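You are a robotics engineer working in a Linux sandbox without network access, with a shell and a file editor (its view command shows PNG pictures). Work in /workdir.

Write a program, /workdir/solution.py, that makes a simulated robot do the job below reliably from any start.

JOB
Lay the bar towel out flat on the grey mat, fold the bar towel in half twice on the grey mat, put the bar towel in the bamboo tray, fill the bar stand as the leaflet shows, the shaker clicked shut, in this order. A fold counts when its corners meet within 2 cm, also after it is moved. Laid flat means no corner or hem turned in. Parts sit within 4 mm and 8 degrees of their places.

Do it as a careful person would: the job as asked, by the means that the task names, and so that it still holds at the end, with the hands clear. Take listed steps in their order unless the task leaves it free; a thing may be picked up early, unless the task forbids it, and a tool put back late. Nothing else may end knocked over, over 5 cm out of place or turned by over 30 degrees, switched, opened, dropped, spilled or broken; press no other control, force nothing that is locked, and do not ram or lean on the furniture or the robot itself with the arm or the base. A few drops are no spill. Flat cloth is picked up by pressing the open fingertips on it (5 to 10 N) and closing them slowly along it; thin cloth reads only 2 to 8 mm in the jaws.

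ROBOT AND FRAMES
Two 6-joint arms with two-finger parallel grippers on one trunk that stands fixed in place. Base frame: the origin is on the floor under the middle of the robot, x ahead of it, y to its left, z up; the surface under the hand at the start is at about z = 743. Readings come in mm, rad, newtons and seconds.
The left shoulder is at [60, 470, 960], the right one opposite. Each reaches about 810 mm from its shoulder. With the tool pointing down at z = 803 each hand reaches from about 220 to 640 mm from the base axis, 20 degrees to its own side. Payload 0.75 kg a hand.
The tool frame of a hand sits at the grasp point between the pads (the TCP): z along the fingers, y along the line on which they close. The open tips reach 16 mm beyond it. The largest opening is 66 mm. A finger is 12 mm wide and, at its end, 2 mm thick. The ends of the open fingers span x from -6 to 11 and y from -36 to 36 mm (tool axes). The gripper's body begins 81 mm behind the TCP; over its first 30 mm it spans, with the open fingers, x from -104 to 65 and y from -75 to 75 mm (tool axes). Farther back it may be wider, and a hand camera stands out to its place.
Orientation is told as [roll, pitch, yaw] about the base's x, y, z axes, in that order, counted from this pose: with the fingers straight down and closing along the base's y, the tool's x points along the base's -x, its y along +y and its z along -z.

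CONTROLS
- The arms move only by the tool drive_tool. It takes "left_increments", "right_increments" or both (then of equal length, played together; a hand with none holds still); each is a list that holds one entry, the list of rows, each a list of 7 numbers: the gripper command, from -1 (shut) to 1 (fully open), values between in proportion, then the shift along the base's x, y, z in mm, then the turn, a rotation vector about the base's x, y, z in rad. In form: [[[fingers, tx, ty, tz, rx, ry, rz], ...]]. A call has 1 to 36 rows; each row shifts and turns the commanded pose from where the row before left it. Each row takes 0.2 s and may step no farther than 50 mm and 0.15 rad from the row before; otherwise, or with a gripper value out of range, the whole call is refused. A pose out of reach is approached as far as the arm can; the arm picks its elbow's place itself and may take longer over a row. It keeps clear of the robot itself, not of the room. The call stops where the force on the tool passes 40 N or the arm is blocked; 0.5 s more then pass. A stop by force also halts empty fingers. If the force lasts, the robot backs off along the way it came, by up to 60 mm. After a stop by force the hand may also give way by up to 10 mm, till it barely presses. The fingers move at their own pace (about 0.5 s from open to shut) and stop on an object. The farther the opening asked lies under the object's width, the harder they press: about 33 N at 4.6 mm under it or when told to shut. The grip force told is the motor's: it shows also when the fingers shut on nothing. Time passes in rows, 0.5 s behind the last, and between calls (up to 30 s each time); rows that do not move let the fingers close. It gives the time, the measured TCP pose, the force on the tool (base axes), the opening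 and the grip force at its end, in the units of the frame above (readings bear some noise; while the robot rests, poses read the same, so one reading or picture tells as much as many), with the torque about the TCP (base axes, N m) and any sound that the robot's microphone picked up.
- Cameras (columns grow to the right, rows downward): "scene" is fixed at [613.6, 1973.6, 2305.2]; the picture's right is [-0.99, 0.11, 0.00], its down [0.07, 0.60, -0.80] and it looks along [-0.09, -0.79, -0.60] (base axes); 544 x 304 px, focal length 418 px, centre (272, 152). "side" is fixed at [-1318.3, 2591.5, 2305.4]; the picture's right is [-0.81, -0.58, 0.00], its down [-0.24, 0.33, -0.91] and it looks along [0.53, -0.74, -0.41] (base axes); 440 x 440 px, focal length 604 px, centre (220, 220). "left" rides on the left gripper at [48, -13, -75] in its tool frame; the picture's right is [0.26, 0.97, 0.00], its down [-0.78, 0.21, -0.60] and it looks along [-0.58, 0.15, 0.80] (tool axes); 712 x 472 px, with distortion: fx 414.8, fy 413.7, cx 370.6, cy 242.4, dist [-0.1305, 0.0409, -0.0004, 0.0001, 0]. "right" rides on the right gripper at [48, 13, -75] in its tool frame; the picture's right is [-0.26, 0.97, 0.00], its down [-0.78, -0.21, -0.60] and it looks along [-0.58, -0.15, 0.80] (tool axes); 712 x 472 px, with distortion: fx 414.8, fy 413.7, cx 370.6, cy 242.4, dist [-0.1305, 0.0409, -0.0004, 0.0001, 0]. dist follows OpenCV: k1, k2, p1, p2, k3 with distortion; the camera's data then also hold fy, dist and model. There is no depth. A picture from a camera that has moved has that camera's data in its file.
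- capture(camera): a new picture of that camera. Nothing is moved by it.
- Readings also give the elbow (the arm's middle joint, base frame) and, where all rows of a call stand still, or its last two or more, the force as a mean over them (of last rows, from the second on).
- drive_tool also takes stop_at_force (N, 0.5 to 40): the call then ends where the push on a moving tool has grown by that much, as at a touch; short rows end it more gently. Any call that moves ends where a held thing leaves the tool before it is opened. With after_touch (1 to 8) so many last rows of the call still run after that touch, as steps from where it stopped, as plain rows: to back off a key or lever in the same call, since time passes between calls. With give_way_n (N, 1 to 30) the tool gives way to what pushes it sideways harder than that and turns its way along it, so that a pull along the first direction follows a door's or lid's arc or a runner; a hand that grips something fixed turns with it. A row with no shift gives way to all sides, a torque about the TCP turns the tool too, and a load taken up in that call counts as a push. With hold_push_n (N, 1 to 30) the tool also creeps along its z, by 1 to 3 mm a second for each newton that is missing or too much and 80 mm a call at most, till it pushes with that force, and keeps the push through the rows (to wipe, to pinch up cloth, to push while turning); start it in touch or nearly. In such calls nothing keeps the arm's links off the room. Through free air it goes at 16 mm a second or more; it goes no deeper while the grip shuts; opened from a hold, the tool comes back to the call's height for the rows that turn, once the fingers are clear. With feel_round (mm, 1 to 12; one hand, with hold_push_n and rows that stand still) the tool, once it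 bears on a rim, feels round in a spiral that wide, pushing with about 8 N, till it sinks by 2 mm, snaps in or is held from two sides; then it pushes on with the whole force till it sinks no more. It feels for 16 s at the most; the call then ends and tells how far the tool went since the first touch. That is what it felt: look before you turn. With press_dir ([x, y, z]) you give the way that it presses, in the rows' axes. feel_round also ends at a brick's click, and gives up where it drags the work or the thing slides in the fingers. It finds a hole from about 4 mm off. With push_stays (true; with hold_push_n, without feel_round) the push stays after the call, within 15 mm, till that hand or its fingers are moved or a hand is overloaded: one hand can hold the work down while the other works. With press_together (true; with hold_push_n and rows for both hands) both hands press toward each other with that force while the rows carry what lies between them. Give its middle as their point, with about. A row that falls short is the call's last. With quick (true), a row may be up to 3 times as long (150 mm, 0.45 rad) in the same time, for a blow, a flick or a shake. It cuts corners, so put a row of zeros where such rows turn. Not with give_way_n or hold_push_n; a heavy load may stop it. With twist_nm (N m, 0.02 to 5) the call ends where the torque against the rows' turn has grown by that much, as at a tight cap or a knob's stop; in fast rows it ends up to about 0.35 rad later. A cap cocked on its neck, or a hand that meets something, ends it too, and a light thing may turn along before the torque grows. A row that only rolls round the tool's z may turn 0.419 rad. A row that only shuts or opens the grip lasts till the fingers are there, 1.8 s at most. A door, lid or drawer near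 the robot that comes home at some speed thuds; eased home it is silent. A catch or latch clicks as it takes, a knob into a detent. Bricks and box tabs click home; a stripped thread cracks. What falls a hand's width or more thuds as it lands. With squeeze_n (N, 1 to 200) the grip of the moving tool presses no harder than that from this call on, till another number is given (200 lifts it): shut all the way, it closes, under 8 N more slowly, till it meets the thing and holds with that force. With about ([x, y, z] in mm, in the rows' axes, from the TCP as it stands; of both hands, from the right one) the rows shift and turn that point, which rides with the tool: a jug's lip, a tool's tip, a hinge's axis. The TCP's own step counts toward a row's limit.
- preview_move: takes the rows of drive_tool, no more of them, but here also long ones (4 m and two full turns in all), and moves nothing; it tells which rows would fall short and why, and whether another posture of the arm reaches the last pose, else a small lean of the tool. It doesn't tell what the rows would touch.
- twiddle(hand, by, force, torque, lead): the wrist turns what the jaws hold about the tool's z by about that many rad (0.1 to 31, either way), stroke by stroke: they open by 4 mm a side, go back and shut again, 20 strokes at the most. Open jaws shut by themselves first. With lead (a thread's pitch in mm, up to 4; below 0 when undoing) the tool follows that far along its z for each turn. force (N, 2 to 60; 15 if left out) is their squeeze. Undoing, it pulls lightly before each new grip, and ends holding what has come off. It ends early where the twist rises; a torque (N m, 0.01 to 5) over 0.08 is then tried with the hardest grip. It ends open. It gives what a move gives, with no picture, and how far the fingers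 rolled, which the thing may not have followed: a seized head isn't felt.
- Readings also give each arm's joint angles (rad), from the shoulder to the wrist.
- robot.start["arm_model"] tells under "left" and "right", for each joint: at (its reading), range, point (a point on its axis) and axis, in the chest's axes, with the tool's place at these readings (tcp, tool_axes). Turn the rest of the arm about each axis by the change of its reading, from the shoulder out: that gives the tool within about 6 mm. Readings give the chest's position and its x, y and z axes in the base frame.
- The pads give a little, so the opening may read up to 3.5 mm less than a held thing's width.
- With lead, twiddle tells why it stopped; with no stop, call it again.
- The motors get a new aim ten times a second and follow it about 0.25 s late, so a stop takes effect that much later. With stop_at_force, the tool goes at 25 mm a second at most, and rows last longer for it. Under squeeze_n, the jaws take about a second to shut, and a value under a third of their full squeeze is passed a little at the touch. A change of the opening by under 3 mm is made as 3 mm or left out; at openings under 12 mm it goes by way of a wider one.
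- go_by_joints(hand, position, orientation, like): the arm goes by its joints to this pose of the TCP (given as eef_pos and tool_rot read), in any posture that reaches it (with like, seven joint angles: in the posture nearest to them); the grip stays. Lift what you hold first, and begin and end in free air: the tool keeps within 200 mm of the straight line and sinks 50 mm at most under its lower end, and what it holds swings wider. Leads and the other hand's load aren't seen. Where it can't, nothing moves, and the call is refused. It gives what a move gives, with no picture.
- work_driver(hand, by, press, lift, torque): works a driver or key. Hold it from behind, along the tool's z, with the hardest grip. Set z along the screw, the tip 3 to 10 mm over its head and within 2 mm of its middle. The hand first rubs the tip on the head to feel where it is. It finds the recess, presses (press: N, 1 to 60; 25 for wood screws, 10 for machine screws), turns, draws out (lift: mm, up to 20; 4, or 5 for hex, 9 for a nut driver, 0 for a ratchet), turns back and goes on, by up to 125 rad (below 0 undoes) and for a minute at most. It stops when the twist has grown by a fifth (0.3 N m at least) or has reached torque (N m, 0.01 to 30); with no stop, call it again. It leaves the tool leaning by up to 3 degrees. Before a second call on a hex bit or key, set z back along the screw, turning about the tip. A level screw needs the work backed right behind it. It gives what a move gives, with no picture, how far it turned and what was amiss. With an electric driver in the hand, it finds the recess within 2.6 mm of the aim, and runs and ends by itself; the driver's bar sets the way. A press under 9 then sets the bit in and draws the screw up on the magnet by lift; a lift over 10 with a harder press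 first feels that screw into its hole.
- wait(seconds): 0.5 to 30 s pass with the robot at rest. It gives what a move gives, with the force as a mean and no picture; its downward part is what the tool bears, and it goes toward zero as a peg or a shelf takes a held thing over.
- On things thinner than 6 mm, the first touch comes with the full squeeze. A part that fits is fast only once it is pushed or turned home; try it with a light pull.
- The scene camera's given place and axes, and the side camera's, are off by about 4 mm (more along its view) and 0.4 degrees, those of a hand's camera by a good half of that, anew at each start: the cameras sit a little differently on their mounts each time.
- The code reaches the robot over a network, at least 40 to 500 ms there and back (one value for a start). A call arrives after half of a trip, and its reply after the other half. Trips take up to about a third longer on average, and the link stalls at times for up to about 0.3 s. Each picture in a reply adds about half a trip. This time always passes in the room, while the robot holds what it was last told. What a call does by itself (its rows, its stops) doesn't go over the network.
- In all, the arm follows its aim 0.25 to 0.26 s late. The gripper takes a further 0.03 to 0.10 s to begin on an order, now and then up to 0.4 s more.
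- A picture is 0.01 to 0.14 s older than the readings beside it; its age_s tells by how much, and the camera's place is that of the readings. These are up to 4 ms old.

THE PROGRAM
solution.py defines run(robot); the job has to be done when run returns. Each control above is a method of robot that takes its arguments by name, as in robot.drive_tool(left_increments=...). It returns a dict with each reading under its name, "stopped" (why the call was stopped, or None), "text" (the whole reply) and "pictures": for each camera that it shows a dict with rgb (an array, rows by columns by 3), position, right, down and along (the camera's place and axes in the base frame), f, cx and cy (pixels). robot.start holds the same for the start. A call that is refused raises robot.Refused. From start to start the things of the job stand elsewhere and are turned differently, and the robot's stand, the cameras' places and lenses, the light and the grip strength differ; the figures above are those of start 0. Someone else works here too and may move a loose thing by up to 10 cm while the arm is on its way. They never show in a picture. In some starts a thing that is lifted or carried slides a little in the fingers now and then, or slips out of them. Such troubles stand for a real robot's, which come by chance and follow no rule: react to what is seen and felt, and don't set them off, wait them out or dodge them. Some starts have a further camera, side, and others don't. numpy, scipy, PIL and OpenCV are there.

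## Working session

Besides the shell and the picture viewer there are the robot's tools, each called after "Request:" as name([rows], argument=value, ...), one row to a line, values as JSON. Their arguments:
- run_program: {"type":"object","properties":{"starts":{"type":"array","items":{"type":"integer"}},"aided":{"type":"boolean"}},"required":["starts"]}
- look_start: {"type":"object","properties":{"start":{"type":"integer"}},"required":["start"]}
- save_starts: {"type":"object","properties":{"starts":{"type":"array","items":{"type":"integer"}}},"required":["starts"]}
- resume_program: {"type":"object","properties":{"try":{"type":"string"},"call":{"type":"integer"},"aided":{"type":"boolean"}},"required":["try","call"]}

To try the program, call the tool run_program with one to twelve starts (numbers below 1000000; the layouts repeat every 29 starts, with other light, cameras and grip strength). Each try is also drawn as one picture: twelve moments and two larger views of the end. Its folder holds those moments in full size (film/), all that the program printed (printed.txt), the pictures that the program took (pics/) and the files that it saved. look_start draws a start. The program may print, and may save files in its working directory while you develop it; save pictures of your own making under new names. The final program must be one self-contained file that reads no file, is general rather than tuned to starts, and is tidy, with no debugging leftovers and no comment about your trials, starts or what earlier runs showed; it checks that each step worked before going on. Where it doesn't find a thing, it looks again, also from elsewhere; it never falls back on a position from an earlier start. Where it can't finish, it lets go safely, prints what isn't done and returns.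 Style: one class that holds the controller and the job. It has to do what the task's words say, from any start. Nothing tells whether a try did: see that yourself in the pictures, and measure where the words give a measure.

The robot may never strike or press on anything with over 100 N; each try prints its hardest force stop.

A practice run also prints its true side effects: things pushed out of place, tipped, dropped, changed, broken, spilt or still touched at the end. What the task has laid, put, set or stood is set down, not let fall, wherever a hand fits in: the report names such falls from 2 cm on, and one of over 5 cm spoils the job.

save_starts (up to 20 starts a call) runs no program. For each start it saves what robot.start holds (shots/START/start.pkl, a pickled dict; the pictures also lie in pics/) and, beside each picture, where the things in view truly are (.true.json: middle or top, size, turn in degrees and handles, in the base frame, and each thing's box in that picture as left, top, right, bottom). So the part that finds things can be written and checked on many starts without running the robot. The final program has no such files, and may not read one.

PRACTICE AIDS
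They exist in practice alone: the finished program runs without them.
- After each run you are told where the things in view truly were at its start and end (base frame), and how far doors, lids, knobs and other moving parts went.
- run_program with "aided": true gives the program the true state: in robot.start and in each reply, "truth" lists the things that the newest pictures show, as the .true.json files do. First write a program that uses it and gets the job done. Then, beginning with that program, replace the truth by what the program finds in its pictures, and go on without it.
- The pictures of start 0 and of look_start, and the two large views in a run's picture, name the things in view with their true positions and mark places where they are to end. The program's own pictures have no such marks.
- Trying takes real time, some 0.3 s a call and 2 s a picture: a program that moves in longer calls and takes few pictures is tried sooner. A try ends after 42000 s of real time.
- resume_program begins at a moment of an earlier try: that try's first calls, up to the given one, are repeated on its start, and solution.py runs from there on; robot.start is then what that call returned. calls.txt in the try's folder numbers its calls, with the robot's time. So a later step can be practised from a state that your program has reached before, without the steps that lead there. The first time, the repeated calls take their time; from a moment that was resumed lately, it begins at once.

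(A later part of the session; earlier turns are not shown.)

```bash
cd /workdir && cat src/05_funcs.py src/10_arm.py
```

```text
class Trouble(Exception):
    """A step of the job cannot be carried out."""


def norm(v):
    return np.linalg.norm(v, axis=-1)


def unit(v):
    v = np.asarray(v, float)
    return v / np.maximum(np.linalg.norm(v, axis=-1, keepdims=True), 1e-12)


def turn(vector):
    return Rotation.from_rotvec(vector).as_matrix()


def turn_vector(matrix):
    return Rotation.from_matrix(matrix).as_rotvec()


def wrap(angle):
    return (angle + np.pi) % (2 * np.pi) - np.pi


def bearing(v):
    return np.arctan2(v[1], v[0])


def compass(angle):
    return np.stack([np.cos(angle), np.sin(angle), np.zeros_like(angle)], axis=-1)


def at_height(point, z):
    return np.array([point[0], point[1], z], float)


def attitude(heading, lean=0.0, spin=0.0):
    """Tool rotation with the fingers swung by lean from straight down toward heading, then spun about them."""
    return turn(heading * UP) @ turn([0.0, -lean, 0.0]) @ FINGERS_DOWN @ turn(-spin * UP)


def increments(poses):
    """Rows of shift and turn that lead through poses."""
    return np.array([np.r_[b[0] - a[0], turn_vector(b[1] @ a[1].T)] for a, b in zip(poses, poses[1:])])


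def pressing(force):
    """The options of a move during which the tool presses down."""
    return {"hold_push_n": force, "press_dir": [0, 0, -1]}


def sample(image, pixels):
    """Interpolated values of a one-channel image at (column, row) places of any shape."""
    return ndimage.map_coordinates(image, [pixels[..., 1], pixels[..., 0]], order=1, mode="nearest")


def soften(residuals, scale):
    """Residuals under a Cauchy loss, so that outliers weigh little in a least-squares fit."""
    return np.sign(residuals) * scale * np.sqrt(np.log1p((residuals / scale) ** 2))


def correlation(a, b):
    return unit((a - a.mean()).ravel()) @ unit((b - b.mean()).ravel())


def lens_rays(view, pixels):
    """Rays through pixels, in the camera's axes."""
    pixels = np.asarray(pixels, float).reshape(-1, 1, 2)
    if not len(pixels):
        return np.zeros((0, 3))
    matrix = np.array([[view["f"], 0, view["cx"]], [0, view["fy"], view["cy"]], [0, 0, 1]])
    flat = cv2.undistortPointsIter(pixels, matrix, np.asarray(view["dist"]), None, None, (3, 20, 1e-6))
    return np.c_[flat.reshape(-1, 2), np.ones(len(pixels))]


def rays(view, pixels):
    return unit(lens_rays(view, pixels) @ view["axes"].T)


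def on_level(view, pixels, z):
    """Where the rays through pixels meet the level plane at height z."""
    ray = rays(view, pixels)
    return view["eye"] + ray * ((z - view["eye"][2]) / np.minimum(ray[:, 2], -1e-3))[:, None]


def project(view, points):
    """Pixels of points; those behind the camera or far beside its view land well outside the picture."""
    local = (np.asarray(points, float) - view["eye"]) @ view["axes"]
    flat = np.clip(local[..., :2] / np.maximum(local[..., 2:], 1e-3), -3, 3)
    x, y = flat[..., 0], flat[..., 1]
    k1, k2, p1, p2, k3 = view["dist"]
    r2 = x * x + y * y
    radial = 1 + r2 * (k1 + r2 * (k2 + r2 * k3))
    u = x * radial + 2 * p1 * x * y + p2 * (r2 + 2 * x * x)
    v = y * radial + p1 * (r2 + 2 * y * y) + 2 * p2 * x * y
    return np.stack([view["f"] * u + view["cx"], view["fy"] * v + view["cy"]], axis=-1)


def in_picture(view, pixels, margin=4):
    size = np.array(view["rgb"].shape[1::-1])
    return ((pixels >= margin) & (pixels < size - margin)).all(axis=-1)


def meet(origins, directions):
    """The point nearest to several rays, and its largest distance from them."""
    across = np.eye(3) - np.einsum("ni,nj->nij", directions, directions)
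    point = np.linalg.lstsq(across.sum(0), np.einsum("nij,nj->i", across, origins), rcond=None)[0]
    return point, norm(np.einsum("nij,nj->ni", across, point - np.asarray(origins))).max()


def disc(radius):
    return cv2.getStructuringElement(cv2.MORPH_ELLIPSE, (2 * radius + 1, 2 * radius + 1))


def grow(mask, radius):
    """Dilate a mask, or erode it for a negative radius."""
    change = cv2.dilate if radius > 0 else cv2.erode
    return change(mask.astype(np.uint8), disc(abs(radius))) > 0


def magenta(rgb):
    """How far a colour lies from green: high for the towel, near zero for greys, low for wood, lowest for gold."""
    image = np.log(cv2.GaussianBlur(rgb.astype(np.float32), (0, 0), 0.8) + 15)
    return image[..., 0] + image[..., 2] - 2 * image[..., 1]


def chart(view, image, z):
    """A picture redrawn on the level plane at height z, indexed by x and y in mm from CHART_ORIGIN."""
    x, y = np.mgrid[:CHART_SIZE[0] // 4, :CHART_SIZE[1] // 4] * 4 + 1.5
    pixels = project(view, np.dstack([x, y, np.full(x.shape, z)]) + CHART_ORIGIN).astype(np.float32)
    return cv2.remap(image.astype(np.float32), cv2.resize(pixels, CHART_SIZE[::-1]), None, cv2.INTER_LINEAR)


def on_chart(image, points):
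    return sample(image.astype(np.float32, copy=False), (np.asarray(points) - CHART_ORIGIN)[..., 1::-1])


def chart_points(cells, z):
    return np.c_[cells, np.full(len(cells), z)] + CHART_ORIGIN


def largest_patch(mask):
    labels, count = ndimage.label(mask)
    return labels == 1 + np.bincount(labels.ravel())[1:].argmax() if count else mask


def fit_line(points):
    """Middle and direction (from the first point toward the last) of a line through points, and their scatter."""
    middle = points.mean(0)
    _, spread, axes = np.linalg.svd(points - middle, full_matrices=False)
    return middle, axes[0] * np.sign(axes[0] @ (points[-1] - points[0]) + 1e-9), spread[1] / np.sqrt(len(points))


def outline(mask, z):
    """Points 1 mm apart, anticlockwise around a patch of the chart."""
    contour = max(cv2.findContours(mask.astype(np.uint8), cv2.RETR_EXTERNAL, cv2.CHAIN_APPROX_NONE)[0], key=len)
    cells = ndimage.gaussian_filter1d(contour[:, 0, ::-1].astype(float), 1.5, axis=0, mode="wrap")
    length = np.r_[0, np.cumsum(norm(np.diff(cells, axis=0)))]
    return chart_points(np.column_stack([np.interp(np.arange(length[-1]), length, column) for column in cells.T]), z)


def rectangle(points):
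    """Middle, axes (nearest to the base's) and size of a patch that is about rectangular."""
    angle = np.radians(cv2.minAreaRect(points[:, :2].astype(np.float32))[2])
    axes = turn(wrap(4 * angle) / 4 * UP)
    low, high = np.percentile(points @ axes, [2, 98], axis=0)
    return axes @ (low + high) / 2, axes, (high - low)[:2] / 0.96


def depth_in(profile, points):
    """How far points lie inside a round part, given in the part's own axes; negative outside."""
    heights, radii = profile.T
    inward = np.interp(points[..., 2], heights, radii) - norm(points[..., :2])
    level = np.minimum(points[..., 2] - heights[0], heights[-1] - points[..., 2])
    return np.where(np.maximum(inward, level) < 0, -np.hypot(inward, level), np.minimum(inward, level))


def hidden_by(profile, eye, points, behind=False):
    """Whether a round part lies on the lines of sight before points, or also behind them; all in the part's axes."""
    way = unit(points - eye)
    size = profile[-1, 0] / 2 + 20
    lengths = (way @ (profile[-1, 0] / 2 * UP - eye))[:, None] + np.linspace(-size, size, 50)
    inside = depth_in(profile, eye + lengths[..., None] * way[:, None]) > 0.3
    return (inside & (behind | (lengths < norm(points - eye)[:, None]))).any(1)


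def ring(height, radius):
    """Points about 4 mm apart on a level circle, and its tangents there."""
    angles = np.linspace(0, 2 * np.pi, int(1.6 * radius), endpoint=False)
    return radius * compass(angles) + height * UP, compass(angles + np.pi / 2)


def silhouette(profile, eye):
    """Points and tangents of a round part's outline and top rim as seen from an eye, in the part's axes."""
    pieces = [ring(*vertex) for vertex in profile[::-1]]
    for (z0, r0), (z1, r1) in zip(profile, profile[1:]):
        cosine = (r0 + (r1 - r0) / (z1 - z0) * (eye[2] - z0)) / norm(eye[:2])
        for way in (1, -1) if abs(cosine) < 1 else ():
            out = compass(bearing(eye) + way * np.arccos(cosine))
            line = np.linspace(r0 * out + z0 * UP, r1 * out + z1 * UP, int((z1 - z0) / 5) + 2)
            pieces.append((line, np.tile(unit(line[1] - line[0]), (len(line), 1))))
    points, tangents = map(np.concatenate, zip(*pieces))
    keep = ~hidden_by(profile, eye, points, True) | (points[:, 2] == min(profile[-1, 0], eye[2]))
    return points[keep], tangents[keep]


def hand_shape(opening):
    """Points on the fingers and on the front faces of the gripper's body and cameras, in the tool frame."""
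    points = []
    for z in np.linspace(-81, 16, 15):
        low, high, thick = (np.interp(z, [-55, -12, 16], ends) for ends in ([-30, -12, -2], [30, 14, 9], [22, 13, 3]))
        points += [(x, side * (opening / 2 + y), z) for x in np.linspace(low, high, 5) for y in (1.6 - z / 10, thick)
                   for side in (1, -1)]
    for low, high, half, z in ((-28, 28, 75, -81), (35, 68, 35, -72), (-110, -40, 25, -100)):
        points += [(x, y, z) for x in np.linspace(low, high, 6) for y in np.linspace(-half, half, half // 6 + 1)]
    return np.array(points)


def placed(pose, points):
    return pose[0] + points @ pose[1].T


def raised(pose, height):
    return pose[0] + height * UP, pose[1]


def lowest_tip(lean):
    """The point in the tool frame with which leaning fingers touch a level surface."""
    return TIP + [np.clip(25 * lean, -5, 5), 0, 0]


def slanted(tip, roll, spin=0.0, lean=0.0, yaw=0.0, opening=0.0):
    """A pose with the fingers swung to the left by roll and ahead by lean, and the lower fingertip at a point.

    Without spin the fingers close along y, with a quarter turn along x.
    """
    rotation = turn(yaw * UP) @ turn([roll, 0, 0]) @ attitude(0.0, lean, -spin)
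    return tip - rotation @ (TIP - [0, opening / 2, 0]), rotation


def slow_closing(opening):
    return np.r_[[opening] * 6, np.arange(opening - 7, 5, -7), 0, 0]


def edge_pose(point, inward, rotation, thickness, opening):
    """A pose with the inner fingertip at a point on cloth of some thickness, and the outer one down on the mat."""
    roll = min(thickness / max(opening, 14), EDGE_ROLL)
    rolled = turn(roll * np.cross(inward, UP)) @ rotation
    tip = at_height(point, MAT_Z) + max(opening, 10) / 2 * (roll * UP - inward)
    return tip - rolled @ lowest_tip(-rotation[2, 0]), rolled


def grip_pose(name, foot, heading, lean):
    rotation = attitude(heading, lean)
    return foot + GRIPS[name][0] * UP - rotation @ PAD, rotation


def grip_width(name):
    return 2 * np.interp(GRIPS[name][0] + 3, *PROFILES[name].T)


class Bartender:
    """Controls the two arms and does the job."""

    def __init__(self, robot):
        self.robot = robot
        self.now = robot.start
        self.arm = {hand: self.read_arm(robot.start, hand) for hand in HANDS}
        self.error = {hand: np.zeros(len(ARM_ERROR)) for hand in HANDS}
        self.slack = {hand: np.zeros(6) for hand in HANDS}
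        self.opening = {hand: FULL_OPENING for hand in HANDS}
        self.mount = {hand: self.read_mount(robot.start, hand) for hand in HANDS}
        self.finger_shadow = {}
        self.mat = None
        self.mat_yaw = 0.0
        self.dice = np.random.default_rng(0)
        self.inset = {}
        self.margins = {}
        self.last_grip = None
        self.folded = False
        self.parts = {}
        self.tray = None
        self.stand = None
        self.seated = []
        self.held = None
        self.clicks = 0
        #INIT

    # ------------------------------------------------------------------ kinematics

    @staticmethod
    def read_arm(start, hand):
        model = start["arm_model"][hand]
        chest = np.array(start["chest position"])
        return {"at": np.array(model["at"])[JOINTS], "range": np.array(model["range"])[JOINTS],
                "points": np.array(model["point"])[JOINTS] + chest, "axes": unit(np.array(model["axis"])[JOINTS]),
                "tcp": np.array(model["tcp"]) + chest,
                "tool": Rotation.from_matrix(np.array(model["tool_axes"]).T).as_matrix()}

    @staticmethod
    def read_pose(reply, hand):
        rotation = Rotation.from_euler("xyz", reply[hand + "_tool_rot"]).as_matrix() @ FINGERS_DOWN
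        return np.array(reply[hand + "_eef_pos"], float), rotation

    def read_mount(self, start, hand):
        picture = start["pictures"][hand]
        position, rotation = self.read_pose(start, hand)
        axes = Rotation.from_matrix(np.c_[picture["right"], picture["down"], picture["along"]]).as_matrix()
        return rotation.T @ (picture["position"] - position), rotation.T @ axes

    def chain(self, hand, joints):
        """The arm as its motors tell it: TCP, tool rotation, and a point and the axis of each joint."""
        arm = self.arm[hand]
        steps = turn(arm["axes"] * (joints - arm["at"])[:, None])
        rotation, shift = np.eye(3), np.zeros(3)
        points, axes = np.empty((6, 3)), np.empty((6, 3))
        for i, step in enumerate(steps):
            points[i] = rotation @ arm["points"][i] + shift
            axes[i] = rotation @ arm["axes"][i]
            rotation = rotation @ step
            shift = points[i] - rotation @ arm["points"][i]
        return rotation @ arm["tcp"] + shift, rotation @ arm["tool"], points, axes

    def weight_torque(self, hand, joints):
        _, rotation, points, axes = self.chain(hand, joints)
        centres = np.array([points[1:3].mean(0), points[[2, 4]].mean(0), points[4] + rotation @ [10, 0, 80]])
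        borne = np.array([0.8, 0.7, 0.8]) * (np.arange(6)[:, None] <= [1, 2, 5])
        lever = borne @ centres - borne.sum(1)[:, None] * points
        return 9.81e-3 * (lever[:, 0] * axes[:, 1] - lever[:, 1] * axes[:, 0])

    def invert(self, hand, pose, joints):
        """Refine joint angles at which the chain nearly takes a pose."""
        for _ in range(2):
            position, rotation, points, axes = self.chain(hand, joints)
            miss = np.r_[(pose[0] - position) / 300, turn_vector(pose[1] @ rotation.T)]
            jacobian = np.c_[np.cross(axes, position - points) / 300, axes]
            joints = joints + np.linalg.solve(jacobian @ jacobian.T + 2e-3 * np.eye(6), jacobian @ miss)
        return joints

    def joints(self, hand):
        return self.invert(hand, self.read_pose(self.now, hand), np.array(self.now[hand + "_joint angles"])[JOINTS])

    def true_pose(self, hand, joints, error=None, torque=None):
        error = self.error[hand] if error is None else error
        torque = self.weight_torque(hand, joints) if torque is None else torque
        position, rotation, _, _ = self.chain(hand, joints + error[:6] + error[6:12] * torque)
        return position + error[12:], rotation

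    def pose(self, hand):
        return self.true_pose(hand, self.joints(hand))

    def tip(self, hand):
        position, rotation = self.pose(hand)
        return position + rotation @ TIP

    def shoulder(self, hand):
        return self.arm[hand]["points"][1]

    def outward(self, hand, point):
        """Heading from a hand's shoulder to a point."""
        return bearing(np.asarray(point)[:2] - self.shoulder(hand)[:2])

    def posture(self, hand, pose, near=None):
        """Closed-form joint angles with the elbow up, and the forearm rolled least or nearest to given angles."""
        arm = self.arm[hand]
        shoulder, elbow, wrist = arm["points"][[1, 2, 4]]
        upper, lower = norm(elbow - shoulder), norm(wrist - elbow)

        def arm_angles(span):
            length = norm(span)
            lift = np.arccos((upper ** 2 + length ** 2 - lower ** 2) / (2 * upper * length))
            bend = np.arccos((length ** 2 - upper ** 2 - lower ** 2) / (2 * upper * lower))
            return np.array([arm["axes"][0, 2] * bearing(span), np.arccos(span[2] / length) - lift, bend])

        span = pose[0] - norm(arm["tcp"] - wrist) * pose[1][:, 2] - shoulder
        if not 130 < norm(span) < upper + lower - (7 if near is None else 2):
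            return None
        joints = np.r_[arm["at"][:3] + arm_angles(span) - arm_angles(wrist - shoulder), 0, 0, 0]
        _, rotation, _, axes = self.chain(hand, joints)
        frame = np.c_[axes[3], axes[4], np.cross(axes[3], axes[4])]
        m = frame.T @ pose[1] @ rotation.T @ frame
        roll, pitch, spin = np.arctan2(m[1, 0], -m[2, 0]), np.arccos(min(m[0, 0], 1)), np.arctan2(m[0, 1], m[0, 2])
        if abs(wrap(roll - (0 if near is None else near[3]))) > np.pi / 2:
            roll, pitch, spin = wrap(roll + np.pi), -pitch, wrap(spin + np.pi)
        joints[3:] = roll, pitch, spin * np.sign(axes[3] @ axes[5])
        return joints

    def reach(self, hand, pose, near=None):
        """Joint readings at which the hand truly takes a pose, or None if it cannot with ease."""
        error = self.error[hand]
        joints = self.posture(hand, (pose[0] - error[12:], pose[1]), near)
        low, high = (self.arm[hand]["range"] + [0.1, -0.1]).T
        if joints is None or (joints < low).any() or (joints > high).any():
            return None
        exact = self.invert(hand, (pose[0] - error[12:], pose[1]), joints)
        return exact - error[:6] - error[6:12] * self.weight_torque(hand, exact)

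    def in_reach(self, hand, pose, rises):
        """Whether a hand can take a pose at several heights, without a flip of its wrist between them."""
        postures = [self.reach(hand, raised(pose, rise)) for rise in rises]
        return all(joints is not None for joints in postures) and np.ptp(postures, axis=0).max() < 1

    def aloft(self, hand, point, rotation=None, spare=8.0):
        """A pose at a point in the air, tipped outward no more than it takes to get there with some reach to spare."""
        point = np.asarray(point, float)
        outward = self.outward(hand, point)
        for tilt in np.arange(0.0, 1.3, 0.05):
            tipped = turn(tilt * compass(outward - np.pi / 2)) @ (attitude(outward) if rotation is None else rotation)
            if self.reach(hand, (point + spare * unit(point - self.shoulder(hand)), tipped)) is not None:
                break
        return point, tipped

    # ------------------------------------------------------------------ motion

    def gap(self, hand):
        return self.now[hand + "_finger_gap"]

    def force(self, hand):
        return np.array(self.now.get(hand + "_mean force", self.now[hand + "_contact_force"]))

    def drive(self, steps, openings=None, **options):
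        """Send rows of (shift, turn) for one or both hands. Tells why they were stopped, if they were."""
        rows, before = {}, {hand: self.joints(hand) for hand in steps}
        for hand, step in steps.items():
            wanted = np.broadcast_to((openings or {}).get(hand, self.opening[hand]), len(step))
            rows[hand] = np.c_[np.clip(wanted / FULL_OPENING * 2 - 1, -1, 1), step]
            self.opening[hand] = float(wanted[-1])
        for first in range(0, max(map(len, rows.values())), 36):
            batch = {hand + "_increments": [row[first:first + 36].tolist()] for hand, row in rows.items()}
            self.now = self.robot.drive_tool(**batch, **options)
            self.clicks += any(sound in str(self.now.get("heard")) for sound in ("snap", "click"))
            if self.now["stopped"]:
                break
        for hand, joints in before.items():
            moved = self.joints(hand) - joints
            self.slack[hand] = np.where(np.abs(moved) > 0.008, np.sign(moved), self.slack[hand])
        return self.now["stopped"]

    def aim_of(self, hand, joints, slack):
        """The commanded pose that holds the joints there, against their friction and the arm's weight."""
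        torque = self.weight_torque(hand, joints)
        return self.chain(hand, joints + slack * (JOINT_PLAY + LOAD_PLAY * np.abs(torque)) - JOINT_GIVE * torque)[:2]

    def follow(self, tracks, openings=None, **options):
        """Lead the joints through equally long lists of angles, taking up their play on the way."""
        steps, slack = {}, dict(self.slack)
        for hand, track in tracks.items():
            last = self.joints(hand)
            aims = [self.aim_of(hand, last, slack[hand])]
            for joints in track:
                slack[hand] = np.clip(slack[hand] + (joints - last) * 4 / JOINT_PLAY, -1, 1)
                aims.append(self.aim_of(hand, joints, slack[hand]))
                last = joints
            steps[hand] = increments(aims)
        sizes = [np.maximum(norm(step[:, :3]) / 49, norm(step[:, 3:]) / 0.147) for step in steps.values()]
        pieces = np.max(sizes, axis=0).astype(int) + 1
        stopped = self.drive({hand: np.repeat(step / pieces[:, None], pieces, axis=0) for hand, step in steps.items()},
                             {hand: np.repeat(row, pieces) for hand, row in (openings or {}).items()}, **options)
        self.slack = slack
        return stopped

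    def glide(self, paths, step=35.0, **options):
        """Move hands in straight lines through equally long lists of poses, by about step each row."""
        last = {hand: self.pose(hand) for hand in paths}
        tracks = {hand: [self.joints(hand)] for hand in paths}
        for poses in zip(*paths.values()):
            legs = {hand: (pose[0] - last[hand][0], turn_vector(pose[1] @ last[hand][1].T))
                    for hand, pose in zip(paths, poses)}
            count = int(max(max(norm(shift) / step, norm(spin) / max(0.13, step / 330)) for shift, spin in legs.values())) + 1
            for hand, (shift, spin) in legs.items():
                for part in np.arange(1, count + 1) / count:
                    pose = last[hand][0] + part * shift, turn(part * spin) @ last[hand][1]
                    joints = self.reach(hand, pose, tracks[hand][-1])
                    if joints is None and part < 1:
                        nearer = pose[0] + 12 * unit(self.shoulder(hand) - pose[0])
                        joints = self.reach(hand, (nearer, pose[1]), tracks[hand][-1])
                    if joints is None:
                        raise Trouble(f"the {hand} hand cannot reach {np.round(pose[0])}")
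                    tracks[hand].append(joints)
            last = dict(zip(paths, poses))
        return self.follow({hand: track[1:] for hand, track in tracks.items()}, **options)

    def swing(self, goals):
        """Move hands through free air by evenly turning their joints, and again if a straight wrist held them up."""
        ends = {hand: self.reach(hand, pose) for hand, pose in goals.items()}
        for hand, end in ends.items():
            if end is None:
                raise Trouble(f"the {hand} hand cannot reach {np.round(goals[hand][0])}")
        for _ in range(3):
            rows = max(max(np.abs(end - self.joints(hand)).max() / 0.14, norm(goals[hand][0] - self.pose(hand)[0]) / 40)
                       for hand, end in ends.items())
            tracks = {hand: np.linspace(self.joints(hand), end, int(rows) + 2)[1:] for hand, end in ends.items()}
            if self.follow(tracks) or "out of reach" not in self.now["text"]:
                return

    def settle(self, goals, within=1.5, tries=3):
        """Correct what the soft joints left undone."""
        for _ in range(tries):
            off = {hand: [pose] for hand, pose in goals.items() if norm(self.pose(hand)[0] - pose[0]) > within}
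            if not off:
                return
            self.glide(off)

    def shift(self, hands, offset, **options):
        poses = {hand: self.pose(hand) for hand in hands}
        return self.glide({hand: [(pose[0] + offset, pose[1])] for hand, pose in poses.items()}, **options)

    def set_fingers(self, hands, opening, rows):
        for _ in range(2):
            ramps = {hand: np.linspace(self.gap(hand), opening, rows + 1)[1:] for hand in hands}
            if not self.drive({hand: np.zeros((rows, 6)) for hand in hands}, ramps):
                return

    def pause(self, seconds):
        self.now = self.robot.wait(seconds=seconds)
```

```bash
cd /workdir; cat dev/full.py; cat dev/lays.py; cat tools/build.py; ls tools dev
```

```text
import sys; sys.path.insert(0,'/workdir/dev')
from ex import *
import job
job.TOWEL_TRIES=3; job.SPREAD_TRIES=10
def main(b):
    b.calibrate(); b.say(b.survey_bar()); b.find_tray(); b.mark('cal')
    try: b.put_towel_away(); b.say('DONE')
    except Trouble as e: b.say('TOWEL FAILED',e)
    b.mark('bar'); b.fill_stand(); b.say('BAR DONE'); b.clear_hands()
run=go(main)
import sys; sys.path.insert(0,'/workdir/dev')
from ex import *
import job
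job.TOWEL_TRIES=1; job.SPREAD_TRIES=8
def main(b):
    flat=b.lies_flat; n=[0]
    def lf(*a):
        n[0]+=1; return flat(*a) and n[0]>=2
    b.lies_flat=lf; st=b.state; b.state=lambda:{k:v for k,v in st().items() if not callable(v)}
    b.calibrate(); b.say(b.survey_bar()); b.find_tray(); b.mark('cal')
    try: b.put_towel_away(); b.say('DONE')
    except Trouble as e: b.say('TOWEL FAILED',e)
run=go(main)
import glob,sys,re
s=''.join(open(f).read() for f in sorted(glob.glob('/workdir/src/*.py')))
s=s.replace('        #INIT\n','')
open('/workdir/dev/job.py','w').write(s)
if len(sys.argv)>1:
    s=re.sub(r'(?m)^.*#DBG\n','',s)
    open(sys.argv[1],'w').write(s)
dev:
__pycache__
again.py
b0.py
bar1.py
bar2.py
bench.py
dry.py
ex.py
flip.py
full.py
job.py
lays.py
pin1.py
pin2.py
rig.py
shear.py
tray1.py
tray2.py
twice.py
v0.py
variants.txt

tools:
anyc.py
anyc2.py
bar.py
bsum.sh
build.py
capst.py
ch.py
cp.py
cset.py
dryall.py
ed.py
ends.py
ev.py
f1.py
f2.py
f2b.py
flat.py
flop.py
heads.py
inh.py
ins.py
inset.py
kinks.py
lab.py
lag.py
last.sh
lay.py
layers.py
lays.py
lg.py
log.sh
mont.py
moved.py
ortho.py
ov.py
pics.py
pin.py
plan.py
pp.py
pq.py
rel.py
show.sh
sk.py
sl.sh
stack.py
stack2.py
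strip.py
strip2.py
strip3.py
sum.py
tc.py
tg.py
tips.py
tipv.py
tm.py
topc.py
trm.py
tw.py
ways.py
```

```bash
cd /workdir && cat src/20_calib.py src/50_bar_vision.py
```

```text
    # ------------------------------------------------------------------ cameras and calibration

    def look(self, hand):
        """A picture from a hand's camera, with the camera's corrected place."""
        view = dict(self.robot.capture(camera=hand)["pictures"][hand])
        view.update(hand=hand, joints=self.joints(hand), gap=self.gap(hand))
        view["torque"] = self.weight_torque(hand, view["joints"])
        return self.place_view(view)

    def place_view(self, view, error=None):
        position, rotation = view["tool"] = self.true_pose(view["hand"], view["joints"], error, view["torque"])
        eye, axes = self.mount[view["hand"]]
        view.update(eye=position + rotation @ eye, axes=rotation @ axes)
        return view

    def viewing_pose(self, hand, target, rotation, distance, row=-0.15):
        """The pose in which a camera has the target before it; row shifts the target down the picture."""
        eye, axes = self.mount[hand]
        return target - rotation @ (eye + axes @ unit([0.0, row, 1.0]) * distance), rotation

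    @staticmethod
    def crests(strength, normals, where):
        """Sub-pixel places and normals of the pixels at which strength peaks across its normal."""
        rows, columns = np.nonzero(where)
        pixels, normal, middle = np.c_[columns, rows].astype(float), normals[where], strength[where]
        before, after = sample(strength, pixels - normal), sample(strength, pixels + normal)
        peak = (middle > before) & (middle >= after)
        pixels += normal * (0.5 * (before - after) / (before + after - 2 * middle - 1e-6))[:, None]
        return pixels[peak], normal[peak]

    def mat_marks(self, view):
        """Pixels and normals of the mat's border (normal toward the wood) and of its white cross."""
        image = cv2.GaussianBlur(view["rgb"].astype(np.float32), (0, 0), 1.2)
        light = image.mean(2)
        orange = image[..., 0] - image[..., 2]
        warmth = orange / (3 * light + 15)
        grey = ((warmth < 0.075) & (light > 90) & (image[..., 1] > 0.93 * light)).astype(np.float32)

        slope = np.dstack([cv2.Sobel(orange, -1, 1, 0), cv2.Sobel(orange, -1, 0, 1)]) / 8
        border, out = self.crests(norm(slope), unit(slope), norm(slope) > 5)
        keep = ((sample(grey, border - 4 * out) > 0.9) & (sample(grey, border - 9 * out) > 0.9)
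                & (sample(warmth, border + 4 * out) > 0.1) & (sample(light, border + 4 * out) > 65))
        border, out = border[keep], out[keep]

        xx, yy, xy = (cv2.Sobel(light, -1, *order) / 4 for order in ((2, 0), (0, 2), (1, 1)))
        ridge = np.hypot((xx - yy) / 2, xy) - (xx + yy) / 2
        cross, over = self.crests(ridge, compass(0.5 * np.arctan2(-2 * xy, yy - xx))[..., :2], (ridge > 1) & (grey > 0))
        keep = np.ones(len(cross), bool)
        for step in (7, 11):
            beside = np.array([cross - step * over, cross + step * over])
            shade = sample(light, beside)
            keep &= (sample(light, cross) > shade.max(0) + 5) & (np.ptp(shade, axis=0) < 10)
            keep &= sample(grey, beside).min(0) > 0.9
        pixels, normals = np.r_[border, cross[keep]], np.r_[out, over[keep]]
        inside = np.flatnonzero(in_picture(view, pixels, 7))[::5]
        return pixels[inside], normals[inside], inside < len(border)

    def mat_lines(self, view):
        """For each mark: its ray, the mat axis across its line, the line's offset, and its place on the table."""
        if "marks" not in view:
            view["marks"] = self.mat_marks(view)
        pixels, normals, is_border = view["marks"]
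        places = on_level(view, pixels, MAT_Z)
        along = unit(on_level(view, pixels + normals[:, ::-1] * [-1, 1], MAT_Z) - places)
        across = np.cross(UP, along) @ turn(self.mat_yaw * UP)
        axis = np.abs(across).argmax(1)
        facing = across[np.arange(len(axis)), axis]
        keep = (np.abs(facing) > 0.95) & (rays(view, pixels)[:, 2] < -0.2)
        offset = is_border * np.sign(facing) * MAT_HALF[axis]
        return lens_rays(view, pixels)[keep], axis[keep], offset[keep], places[keep]

    def find_mat(self, views):
        """A rough middle of the mat: the place that most marks agree on."""
        _, axis, offset, places = map(np.concatenate, zip(*map(self.mat_lines, views)))
        middle = []
        for i, span in enumerate(((300, 560), (-200, 200))):
            votes = (places[:, i] - offset)[axis == i]
            choices = np.arange(*span, 5.0)
            support = np.exp(-((votes - choices[:, None]) / 25) ** 2).sum(1)
            if support.max() < 30:
                return None
            middle.append(choices[support.argmax()])
        return at_height(middle, MAT_Z)

    def fit_mount(self, hand, views):
        """Find how a camera sits on its hand from the outline of the open fingers."""
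        bright = np.percentile([view["rgb"].max(2) for view in views], 70, axis=0).astype(np.float32)
        self.finger_shadow[hand] = grow(bright < 0.6 * np.percentile(bright, 80), 3)
        bright = cv2.GaussianBlur(bright, (0, 0), 1)
        half = views[0]["gap"] / 2
        edges = np.concatenate([(FINGER_EDGES + [0, half, 0]) * [1, side, 1] for side in (-1, 1)])
        cores = np.repeat([[3, -half, 8], [3, half, 8]], len(FINGER_EDGES), axis=0)
        points = np.linspace(edges[:, 0], edges[:, 1], 12, axis=1)
        eye, axes = self.mount[hand]

        def camera(change):
            return dict(views[0], eye=eye + 3.0 * change[:3], axes=turn(0.004 * change[3:]) @ axes)

        change = np.zeros(6)
        for width, scale in ((40, 10.0), (20, 3.0), (5, 1.0)):
            pixels = project(camera(change), points)
            out = unit(pixels[:, -1] - pixels[:, 0])[:, ::-1] * [-1, 1]
            out *= np.sign(((pixels[:, 0] - project(camera(change), cores)) * out).sum(1))[:, None]
            steps = np.arange(-width, width, 0.25)
            profile = sample(bright, pixels[:, :, None] + steps[:, None] * out[:, None, None])
            found = pixels + steps[(profile[..., 6:] - profile[..., :-6]).argmax(2) + 3][..., None] * out[:, None]
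            change = least_squares(lambda c: np.r_[soften(
                ((project(camera(c), points) - found) * out[:, None]).sum(2).ravel(), scale), c], change).x
        self.mount[hand] = camera(change)["eye"], camera(change)["axes"]

    def fit_arms(self, views):
        """Find the arms' errors and the mat's place from pictures of the mat. Tells the share of marks that fit."""
        size = len(ARM_ERROR)

        def adopt(values):
            self.error = {hand: values[i * size:(i + 1) * size] * ARM_ERROR for i, hand in enumerate(HANDS)}
            self.mat, self.mat_yaw = at_height(values[-3:-1] * 100, MAT_Z), values[-1] * 0.05
            for view in views:
                self.place_view(view)

        def misses(values):
            adopt(values)
            frame, result = turn(self.mat_yaw * UP), []
            for view, (ray, axis, offset) in zip(views, marks):
                eye, ray = (view["eye"] - self.mat) @ frame, ray @ view["axes"].T @ frame
                aside = offset - eye[axis]
                result.append(view["f"] * (ray[np.arange(len(axis)), axis] * eye[2] + ray[:, 2] * aside)
                              / np.hypot(aside, eye[2]))
            return np.concatenate(result)

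        values = np.r_[self.error["left"] / ARM_ERROR, self.error["right"] / ARM_ERROR, self.mat[:2] / 100,
                       self.mat_yaw / 0.05]
        for gate, scale in ((70, 15.0), (20, 3.0), (6, 1.5)):
            marks = []
            for view in views:
                ray, axis, offset, places = self.mat_lines(view)
                local = ((places - self.mat) @ turn(self.mat_yaw * UP))[:, :2]
                near = (np.abs(local[np.arange(len(axis)), axis] - offset) < gate) & (np.abs(local) < MAT_HALF + gate).all(1)
                marks.append((ray[near], axis[near], offset[near]))
            values = least_squares(lambda v: np.r_[0.15 * soften(misses(v), scale), v[:-3], v[-1]], values,
                                   max_nfev=12).x
        fits = np.abs(misses(values)) < 2
        return fits.sum() / max(len(fits), 50 * len(views))

    def resting_pose(self, hand):
        return np.array([330.0, SIDE[hand] * 330.0, 1010.0]), attitude(-SIDE[hand] * 0.7, 0.1)

    def calibrate(self):
        """Look at the mat from many sides to learn where the hands truly are."""
        for y, lean in ((170, -0.1), (260, 0.2), (130, -0.3)):
            self.swing({hand: (np.array([340.0, SIDE[hand] * y, 1010.0]), attitude(-SIDE[hand] * 0.9, lean))
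                        for hand in HANDS})
            self.mat = self.find_mat([self.look(hand) for hand in HANDS])
            if self.mat is not None:
                break
        else:
            raise Trouble("the grey mat is not to be seen")
        # Hand places from the mat's middle (ahead, outward, up), the view's heading beside it, and the lean.
        stations = ((-140, 250, 200, 0.0, 0.0), (-130, 430, 220, 0.0, 0.1), (0, 400, 200, 0.1, 0.0),
                    (110, 400, 220, 0.0, 0.0), (100, 270, 200, -0.2, 0.0), (0, 270, 290, 0.2, -0.2),
                    (20, 130, 200, -0.6, 0.0), (-40, 150, 190, 0.0, 0.5), (-120, 100, 260, 0.4, -0.1),
                    (-150, 20, 170, 0.3, 0.1), (-60, 50, 90, 0.0, 0.3), (-110, 150, 260, -0.2, 0.4))
        views = []
        for rise in (0, 30):
            for hand in HANDS:
                self.swing({OTHER[hand]: self.resting_pose(OTHER[hand])})
                for x, y, z, aside, lean in stations:
                    position = self.mat + [x, SIDE[hand] * y, z + rise]
                    heading = bearing(self.mat - position) + SIDE[hand] * aside
                    poses = [(position, attitude(heading, lean + more)) for more in (0, 0.2, 0.4)]
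                    poses = [pose for pose in poses if self.reach(hand, pose) is not None]
                    if poses:
                        self.swing({hand: poses[0]})
                        views.append(self.look(hand))
                self.fit_mount(hand, [view for view in views if view["hand"] == hand])
            if self.fit_arms(views) > 0.7:
                return
        raise Trouble("the arms could not be calibrated on the mat")

    # ------------------------------------------------------------------ seeing the bar parts

    def fingers_in(self, view):
        """The pixels of a view that its own hand's fingers hide."""
        if view["gap"] > FULL_OPENING - 2:
            return self.finger_shadow[view["hand"]]
        shape, mask = hand_shape(view["gap"]), np.zeros(view["rgb"].shape[:2], np.uint8)
        for side in (1, -1):
            finger = shape[(shape[:, 2] > -56) & (side * shape[:, 1] > 0)]
            cv2.fillConvexPoly(mask, cv2.convexHull(project(view, placed(view["tool"], finger)).astype(np.int32)), 1)
        return grow(mask, 4)

    def see_edges(self, view):
        """Add to a view its colour gradients, and how clearly an edge runs through each pixel (as a double angle)."""
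        if "slopes" not in view:
            image = cv2.GaussianBlur(np.log(view["rgb"].astype(np.float32) + 25), (0, 0), 1.0)
            dx, dy = view["slopes"] = [cv2.Sobel(image, -1, *order) / 8 for order in ((1, 0), (0, 1))]
            tensor = np.dstack([(dx * dx - dy * dy).sum(2), 2 * (dx * dy).sum(2), (dx * dx + dy * dy).sum(2)])
            tensor = cv2.GaussianBlur(tensor, (0, 0), 0.8)
            gold = np.clip((-0.22 - magenta(view["rgb"])) / 0.12, 0, 1)
            dark = np.clip((0.55 - view["rgb"].max(2) / np.percentile(view["rgb"].max(2), 65)) / 0.15, 0, 1)
            clear = ~self.fingers_in(view)
            view["cues"] = (np.dstack([tensor[..., :2] / (tensor[..., 2:] + 0.0025), gold, dark, clear])
                            * clear[..., None]).astype(np.float32)
        return view

    @staticmethod
    def traced(view, points, tangents):
        """Pixels and normals of edge points."""
        pixels = project(view, points)
        return pixels, unit(project(view, points + 0.2 * tangents) - pixels)[:, ::-1] * [-1, 1]

    def likeness(self, views, name, profile, feet):
        """How well the views agree that a round shape stands at each place of a small patch."""
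        middle = feet.mean(0)
        total, weight = 0.0, 0.7
        for view in views:
            if in_picture(view, project(view, middle + profile[-1, 0] / 2 * UP), -20):
                points, tangents = silhouette(profile, view["eye"] - middle)
                angles = 2 * bearing(self.traced(view, points + middle, tangents)[1].T)
                core = np.linspace(0, profile[-1, 0] * UP, 8)
                pixels = project(view, feet[:, None] + np.r_[core, points]).astype(np.float32)
                inner, cues = np.split(cv2.remap(self.see_edges(view)["cues"], pixels, None, cv2.INTER_LINEAR), [8], 1)
                gold, dark = inner[..., 2].mean(1), inner[..., 3].mean(1)
                tone = {"bottle": dark - gold, "muddler": 0.5 - gold, "hole": 0.5 - gold}.get(name, gold)
                seen = cues[..., 4].mean(1)
                total += (cues[..., 0] * np.cos(angles) + cues[..., 1] * np.sin(angles)).mean(1) + 0.25 * tone * seen
                weight += seen
        return np.broadcast_to(total / weight, len(feet))

    def likeness_map(self, views, name, profile, grid):
        tiles = [np.split(band, band.shape[1] // 20, axis=1) for band in np.split(grid, len(grid) // 20)]
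        return np.block([[self.likeness(views, name, profile, tile.reshape(-1, 3)).reshape(20, 20) for tile in band]
                         for band in tiles])

    def in_sight(self, eye, points, ignore):
        """Whether points are hidden neither by the stand's top nor by a part."""
        crossing = eye + (points - eye) * (self.stand[2] - eye[2]) / (points[:, 2:] - eye[2])
        aside = (np.abs((crossing - self.stand[:3]) @ turn(self.stand[3] * UP))[:, :2] > STAND_HALF).any(1)
        seen = aside | (points[:, 2] > self.stand[2] - 6)
        for name, foot in self.parts.items():
            if name not in ignore:
                seen &= ~hidden_by(PROFILES[name], eye - foot, points - foot)
        return seen

    def fit_edges(self, views, model, values, freedom, ignore=(), enough=20):
        """Adjust the values of a model, which tells its edge points for a view, till they lie on the views' edges.

        Tells the values and the share of points that met an edge.
        """
        first = values = np.array(values, float)
        for reach in (7.0, 3.0, 1.5):
            found = []
            for view in views:
                points, tangents, place = model(view, values)
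                spots = place(values, points)
                pixels, normals = self.traced(view, spots, place(values, points + tangents) - spots)
                keep = in_picture(view, pixels) & (sample(self.see_edges(view)["cues"][..., 4], pixels) > 0.9)
                keep &= self.in_sight(view["eye"], spots, ignore)
                if keep.sum() < 8:
                    continue
                pixels, normals, scale = pixels[keep], normals[keep], view["f"] / norm(spots[keep] - view["eye"])
                steps = np.linspace(-1, 1, 61)
                probes = (pixels[:, None] + (reach * scale + 1)[:, None, None] * steps[:, None] * normals[:, None])
                dx, dy = (cv2.remap(slope, probes.astype(np.float32), None, cv2.INTER_CUBIC) for slope in view["slopes"])
                nx, ny = normals.T[..., None, None]
                strength = (norm(dx * nx + dy * ny) - norm(dy * nx - dx * ny)) * (1 - 0.4 * steps ** 2)
                hits = probes[np.arange(len(probes)), strength.argmax(1)]
                found.append((view, points[keep], hits, normals, np.clip(strength.max(1) / 0.05, 0, 1), 0.5 + 0.4 * scale))
            if not found:
                return first, 0.0

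            def misses(values):
                return np.concatenate([((project(view, place(values, points)) - hits) * normals).sum(1) / blur
                                       for view, points, hits, normals, _, blur in found])

            trust = np.concatenate([entry[4] for entry in found])
            values = least_squares(lambda v: np.r_[trust * soften(misses(v), reach / 2), (v - first) / freedom], values).x
        return values, (trust * (np.abs(misses(values)) < 1.3)).sum() / max(len(trust), enough)

    def fit_part(self, views, name, foot, rise=0.05):
        """The exact place of an upright part that stands near foot, and how well it fits there."""
        def model(view, foot):
            return *silhouette(PROFILES[name], view["eye"] - foot), np.add

        return self.fit_edges(views, model, foot, [20, 20, rise], [name])

    def side_view(self, place):
        """A picture of a place from the right hand, shifted so that it agrees with the left one about the stand."""
        station = self.mat + [40, -20, 190]
        self.swing({"right": self.aloft("right", station, attitude(bearing(place - station), 0.45))})
        view = self.look("right")
        stand, quality = self.fit_stand([view], self.stand)
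        shift = place - stand[:3] - turn((stand - self.stand)[3] * UP) @ (place - self.stand[:3])
        self.say('side', shift, quality)  #DBG
        return dict(view, eye=view["eye"] + shift) if quality > GOOD_FIT else view

    def fit_held(self, name, views):
        """See how a part has shifted and tipped in the fingers, and note its pose in the tool frame."""
        grip = GRIPS[name][0] * UP
        tool, pivots = self.pose("left"), np.array([[0, 1, 0], np.cross([0, 1, 0], self.held[1][:, 2])])

        def pose(values):
            rotation = turn(values[3:] @ pivots) @ self.held[1]
            return placed(self.held, grip) + values[:3] - rotation @ grip, rotation

        def model(view, values):
            foot, rotation = pose(values)
            eye = ((view["eye"] - tool[0]) @ tool[1] - foot) @ rotation
            return *silhouette(PROFILES[name], eye), lambda values, points: placed(tool, placed(pose(values), points))

        near, far = (self.fit_edges(views, model, np.zeros(5), freedom, [name])
                     for freedom in np.outer([1, 4], [1, 0.4, 0.7, 0.015, 0.006]))
        self.held = pose(far[0] if far[1] > near[1] + 0.06 else near[0])
        self.say('held', near[0] * [1, 1, 1, 57, 57], near[1], far[0] * [1, 1, 1, 57, 57], far[1], self.off(name, placed(tool, placed(self.held, PROFILES[name][-1, 0] / 2 * UP)) - PROFILES[name][-1, 0] / 2 * UP), 57 * (tool[1] @ self.held[1])[:2, 2], self.tr(name).get('tilt'))  #DBG

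    def fit_stand(self, views, stand):
        """The exact x, y, z and yaw of the stand's top, and how well it fits there."""
        pieces = [(ring(0, radius)[0] + [along, 0, 0], ring(0, radius)[1]) for along, radius in HOLES.values()]
        corners = np.array([[1, 1, 0], [1, -1, 0], [-1, -1, 0], [-1, 1, 0]]) * [*STAND_HALF, 0]
        pieces += [(np.linspace(a, b, 14)[1:-1], np.tile(unit(b - a), (12, 1))) for a, b in zip(corners, np.roll(corners, 1, 0))]

        def place(values, points):
            return points @ turn(-values[3] * UP) + values[:3]

        return self.fit_edges(views, lambda *_: (*map(np.concatenate, zip(*pieces)), place), stand, [20, 20, 1, 0.2],
                              enough=80)

    def search_stand(self, views, grid):
        """Find the stand by its holes and by the parts that are in them."""
        maps = [self.likeness_map(views, name, PROFILES[name], grid + (STAND_Z - TABLE_Z - GRIPS[name][1]) * UP)
                if name in self.seated else self.likeness_map(views, "hole", np.array([[STAND_Z - TABLE_Z, radius]]), grid)
                for name, (_, radius) in HOLES.items()]
        yaws = np.radians(np.arange(0, 360, 2))
        votes = np.array([sum(ndimage.shift(likeness, -along / 3 * compass(yaw)[:2], order=1)
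                              for likeness, (along, _) in zip(maps, HOLES.values())) for yaw in yaws])
        best = np.unravel_index(votes.argmax(), votes.shape)
        self.stand = np.r_[grid[best[1:]][:2], STAND_Z, yaws[best[0]]]
        for name in self.seated:
            self.parts[name] = self.seat(name)

    def search_bar(self, views):
        """Find the stand and the loose parts anywhere beside the mat. Tells the names of what was not found."""
        x, y = np.mgrid[150:810:3, 60:720:3]
        grid = np.dstack([x, y + self.mat[1], np.full(x.shape, TABLE_Z)])
        self.search_stand(views, grid)
        free = (np.abs((grid - self.stand[:3]) @ turn(self.stand[3] * UP))[..., :2] > STAND_HALF + 5).any(2)
        loose = [name for name in GRIPS if name not in self.seated]
        maps = {name: self.likeness_map(views, name, PROFILES[name], grid) for name in loose}
        while maps:
            name = max(maps, key=lambda name: (maps[name] * free).max())
            self.parts[name] = grid[np.unravel_index((maps.pop(name) * free).argmax(), free.shape)]
            free &= norm(grid - self.parts[name]) > PROFILES[name][:, 1].max() + 12
        quality = {}
        self.stand, quality["stand"] = self.fit_stand(views, self.stand)
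        for name in loose:
            fits = [self.fit_part(views, name, self.parts[name])]
            if name == loose[0] and fits[0][1] < GOOD_FIT + 0.15:
                fits.append(self.fit_part(views, name, self.seat(name), 3))
            self.parts[name], quality[name] = max(fits, key=lambda fit: fit[1])
        self.say('bar', {n: round(100 * q) for n, q in quality.items()})  #DBG
        return [name for name in quality if quality[name] < GOOD_FIT]

    def survey_bar(self):
        """Look at the bar things from several sides, and from more if need be. Tells the names of what is missing."""
        views = []
        self.swing({"right": self.resting_pose("right")})
        for stations in (((380, 360, 0.9), (380, 430, -0.6), (540, 380, 0.0), (450, 330, -1.3)),
                         ((560, 540, 0.4), (300, 560, 1.4), (290, 300, -1.8), (540, 200, -0.5))):
            views += [self.look_at("left", np.array([x, self.mat[1] + y, STAND_Z]), heading, 440) for x, y, heading in stations]
            missing = self.search_bar(views)
            if not missing:
                break
        return missing

    def see_label(self, views):
        """The heading of the bottle's label, a patch that is bluer than the glass below it."""
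        out = compass(np.radians(np.arange(360)))
        total, weight = np.zeros((2, 360)), 0.02
        for view in views:
            foot = self.fit_part([view], "bottle", self.parts["bottle"])[0]
            points = foot + 15.5 * out + np.r_[8:23:2, 30:45:2][:, None, None] * UP
            pixels = project(view, points)
            blue = sample(np.log((view["rgb"][..., 2] + 10.0) / (view["rgb"][..., 0] + 10.0)), pixels)
            seen = np.maximum((unit((view["eye"] - foot) * [1, 1, 0]) * out).sum(1) - 0.4, 0)
            seen *= sample(view["cues"][..., 4], pixels).min(0) * self.in_sight(view["eye"], points[8], ["bottle"])
            contrast = blue[8:].mean(0) - blue[:8].mean(0)
            total += seen * np.array([contrast, ndimage.gaussian_filter1d(contrast, 4, order=1, mode="wrap")])
            weight += seen
        contrast, slope = total / weight
        sides = np.roll(slope, LABEL_DEGREES // 2) - np.roll(slope, -(LABEL_DEGREES // 2))
        return np.radians((ndimage.uniform_filter1d(contrast, LABEL_DEGREES, mode="wrap") + 3 * sides).argmax())
```

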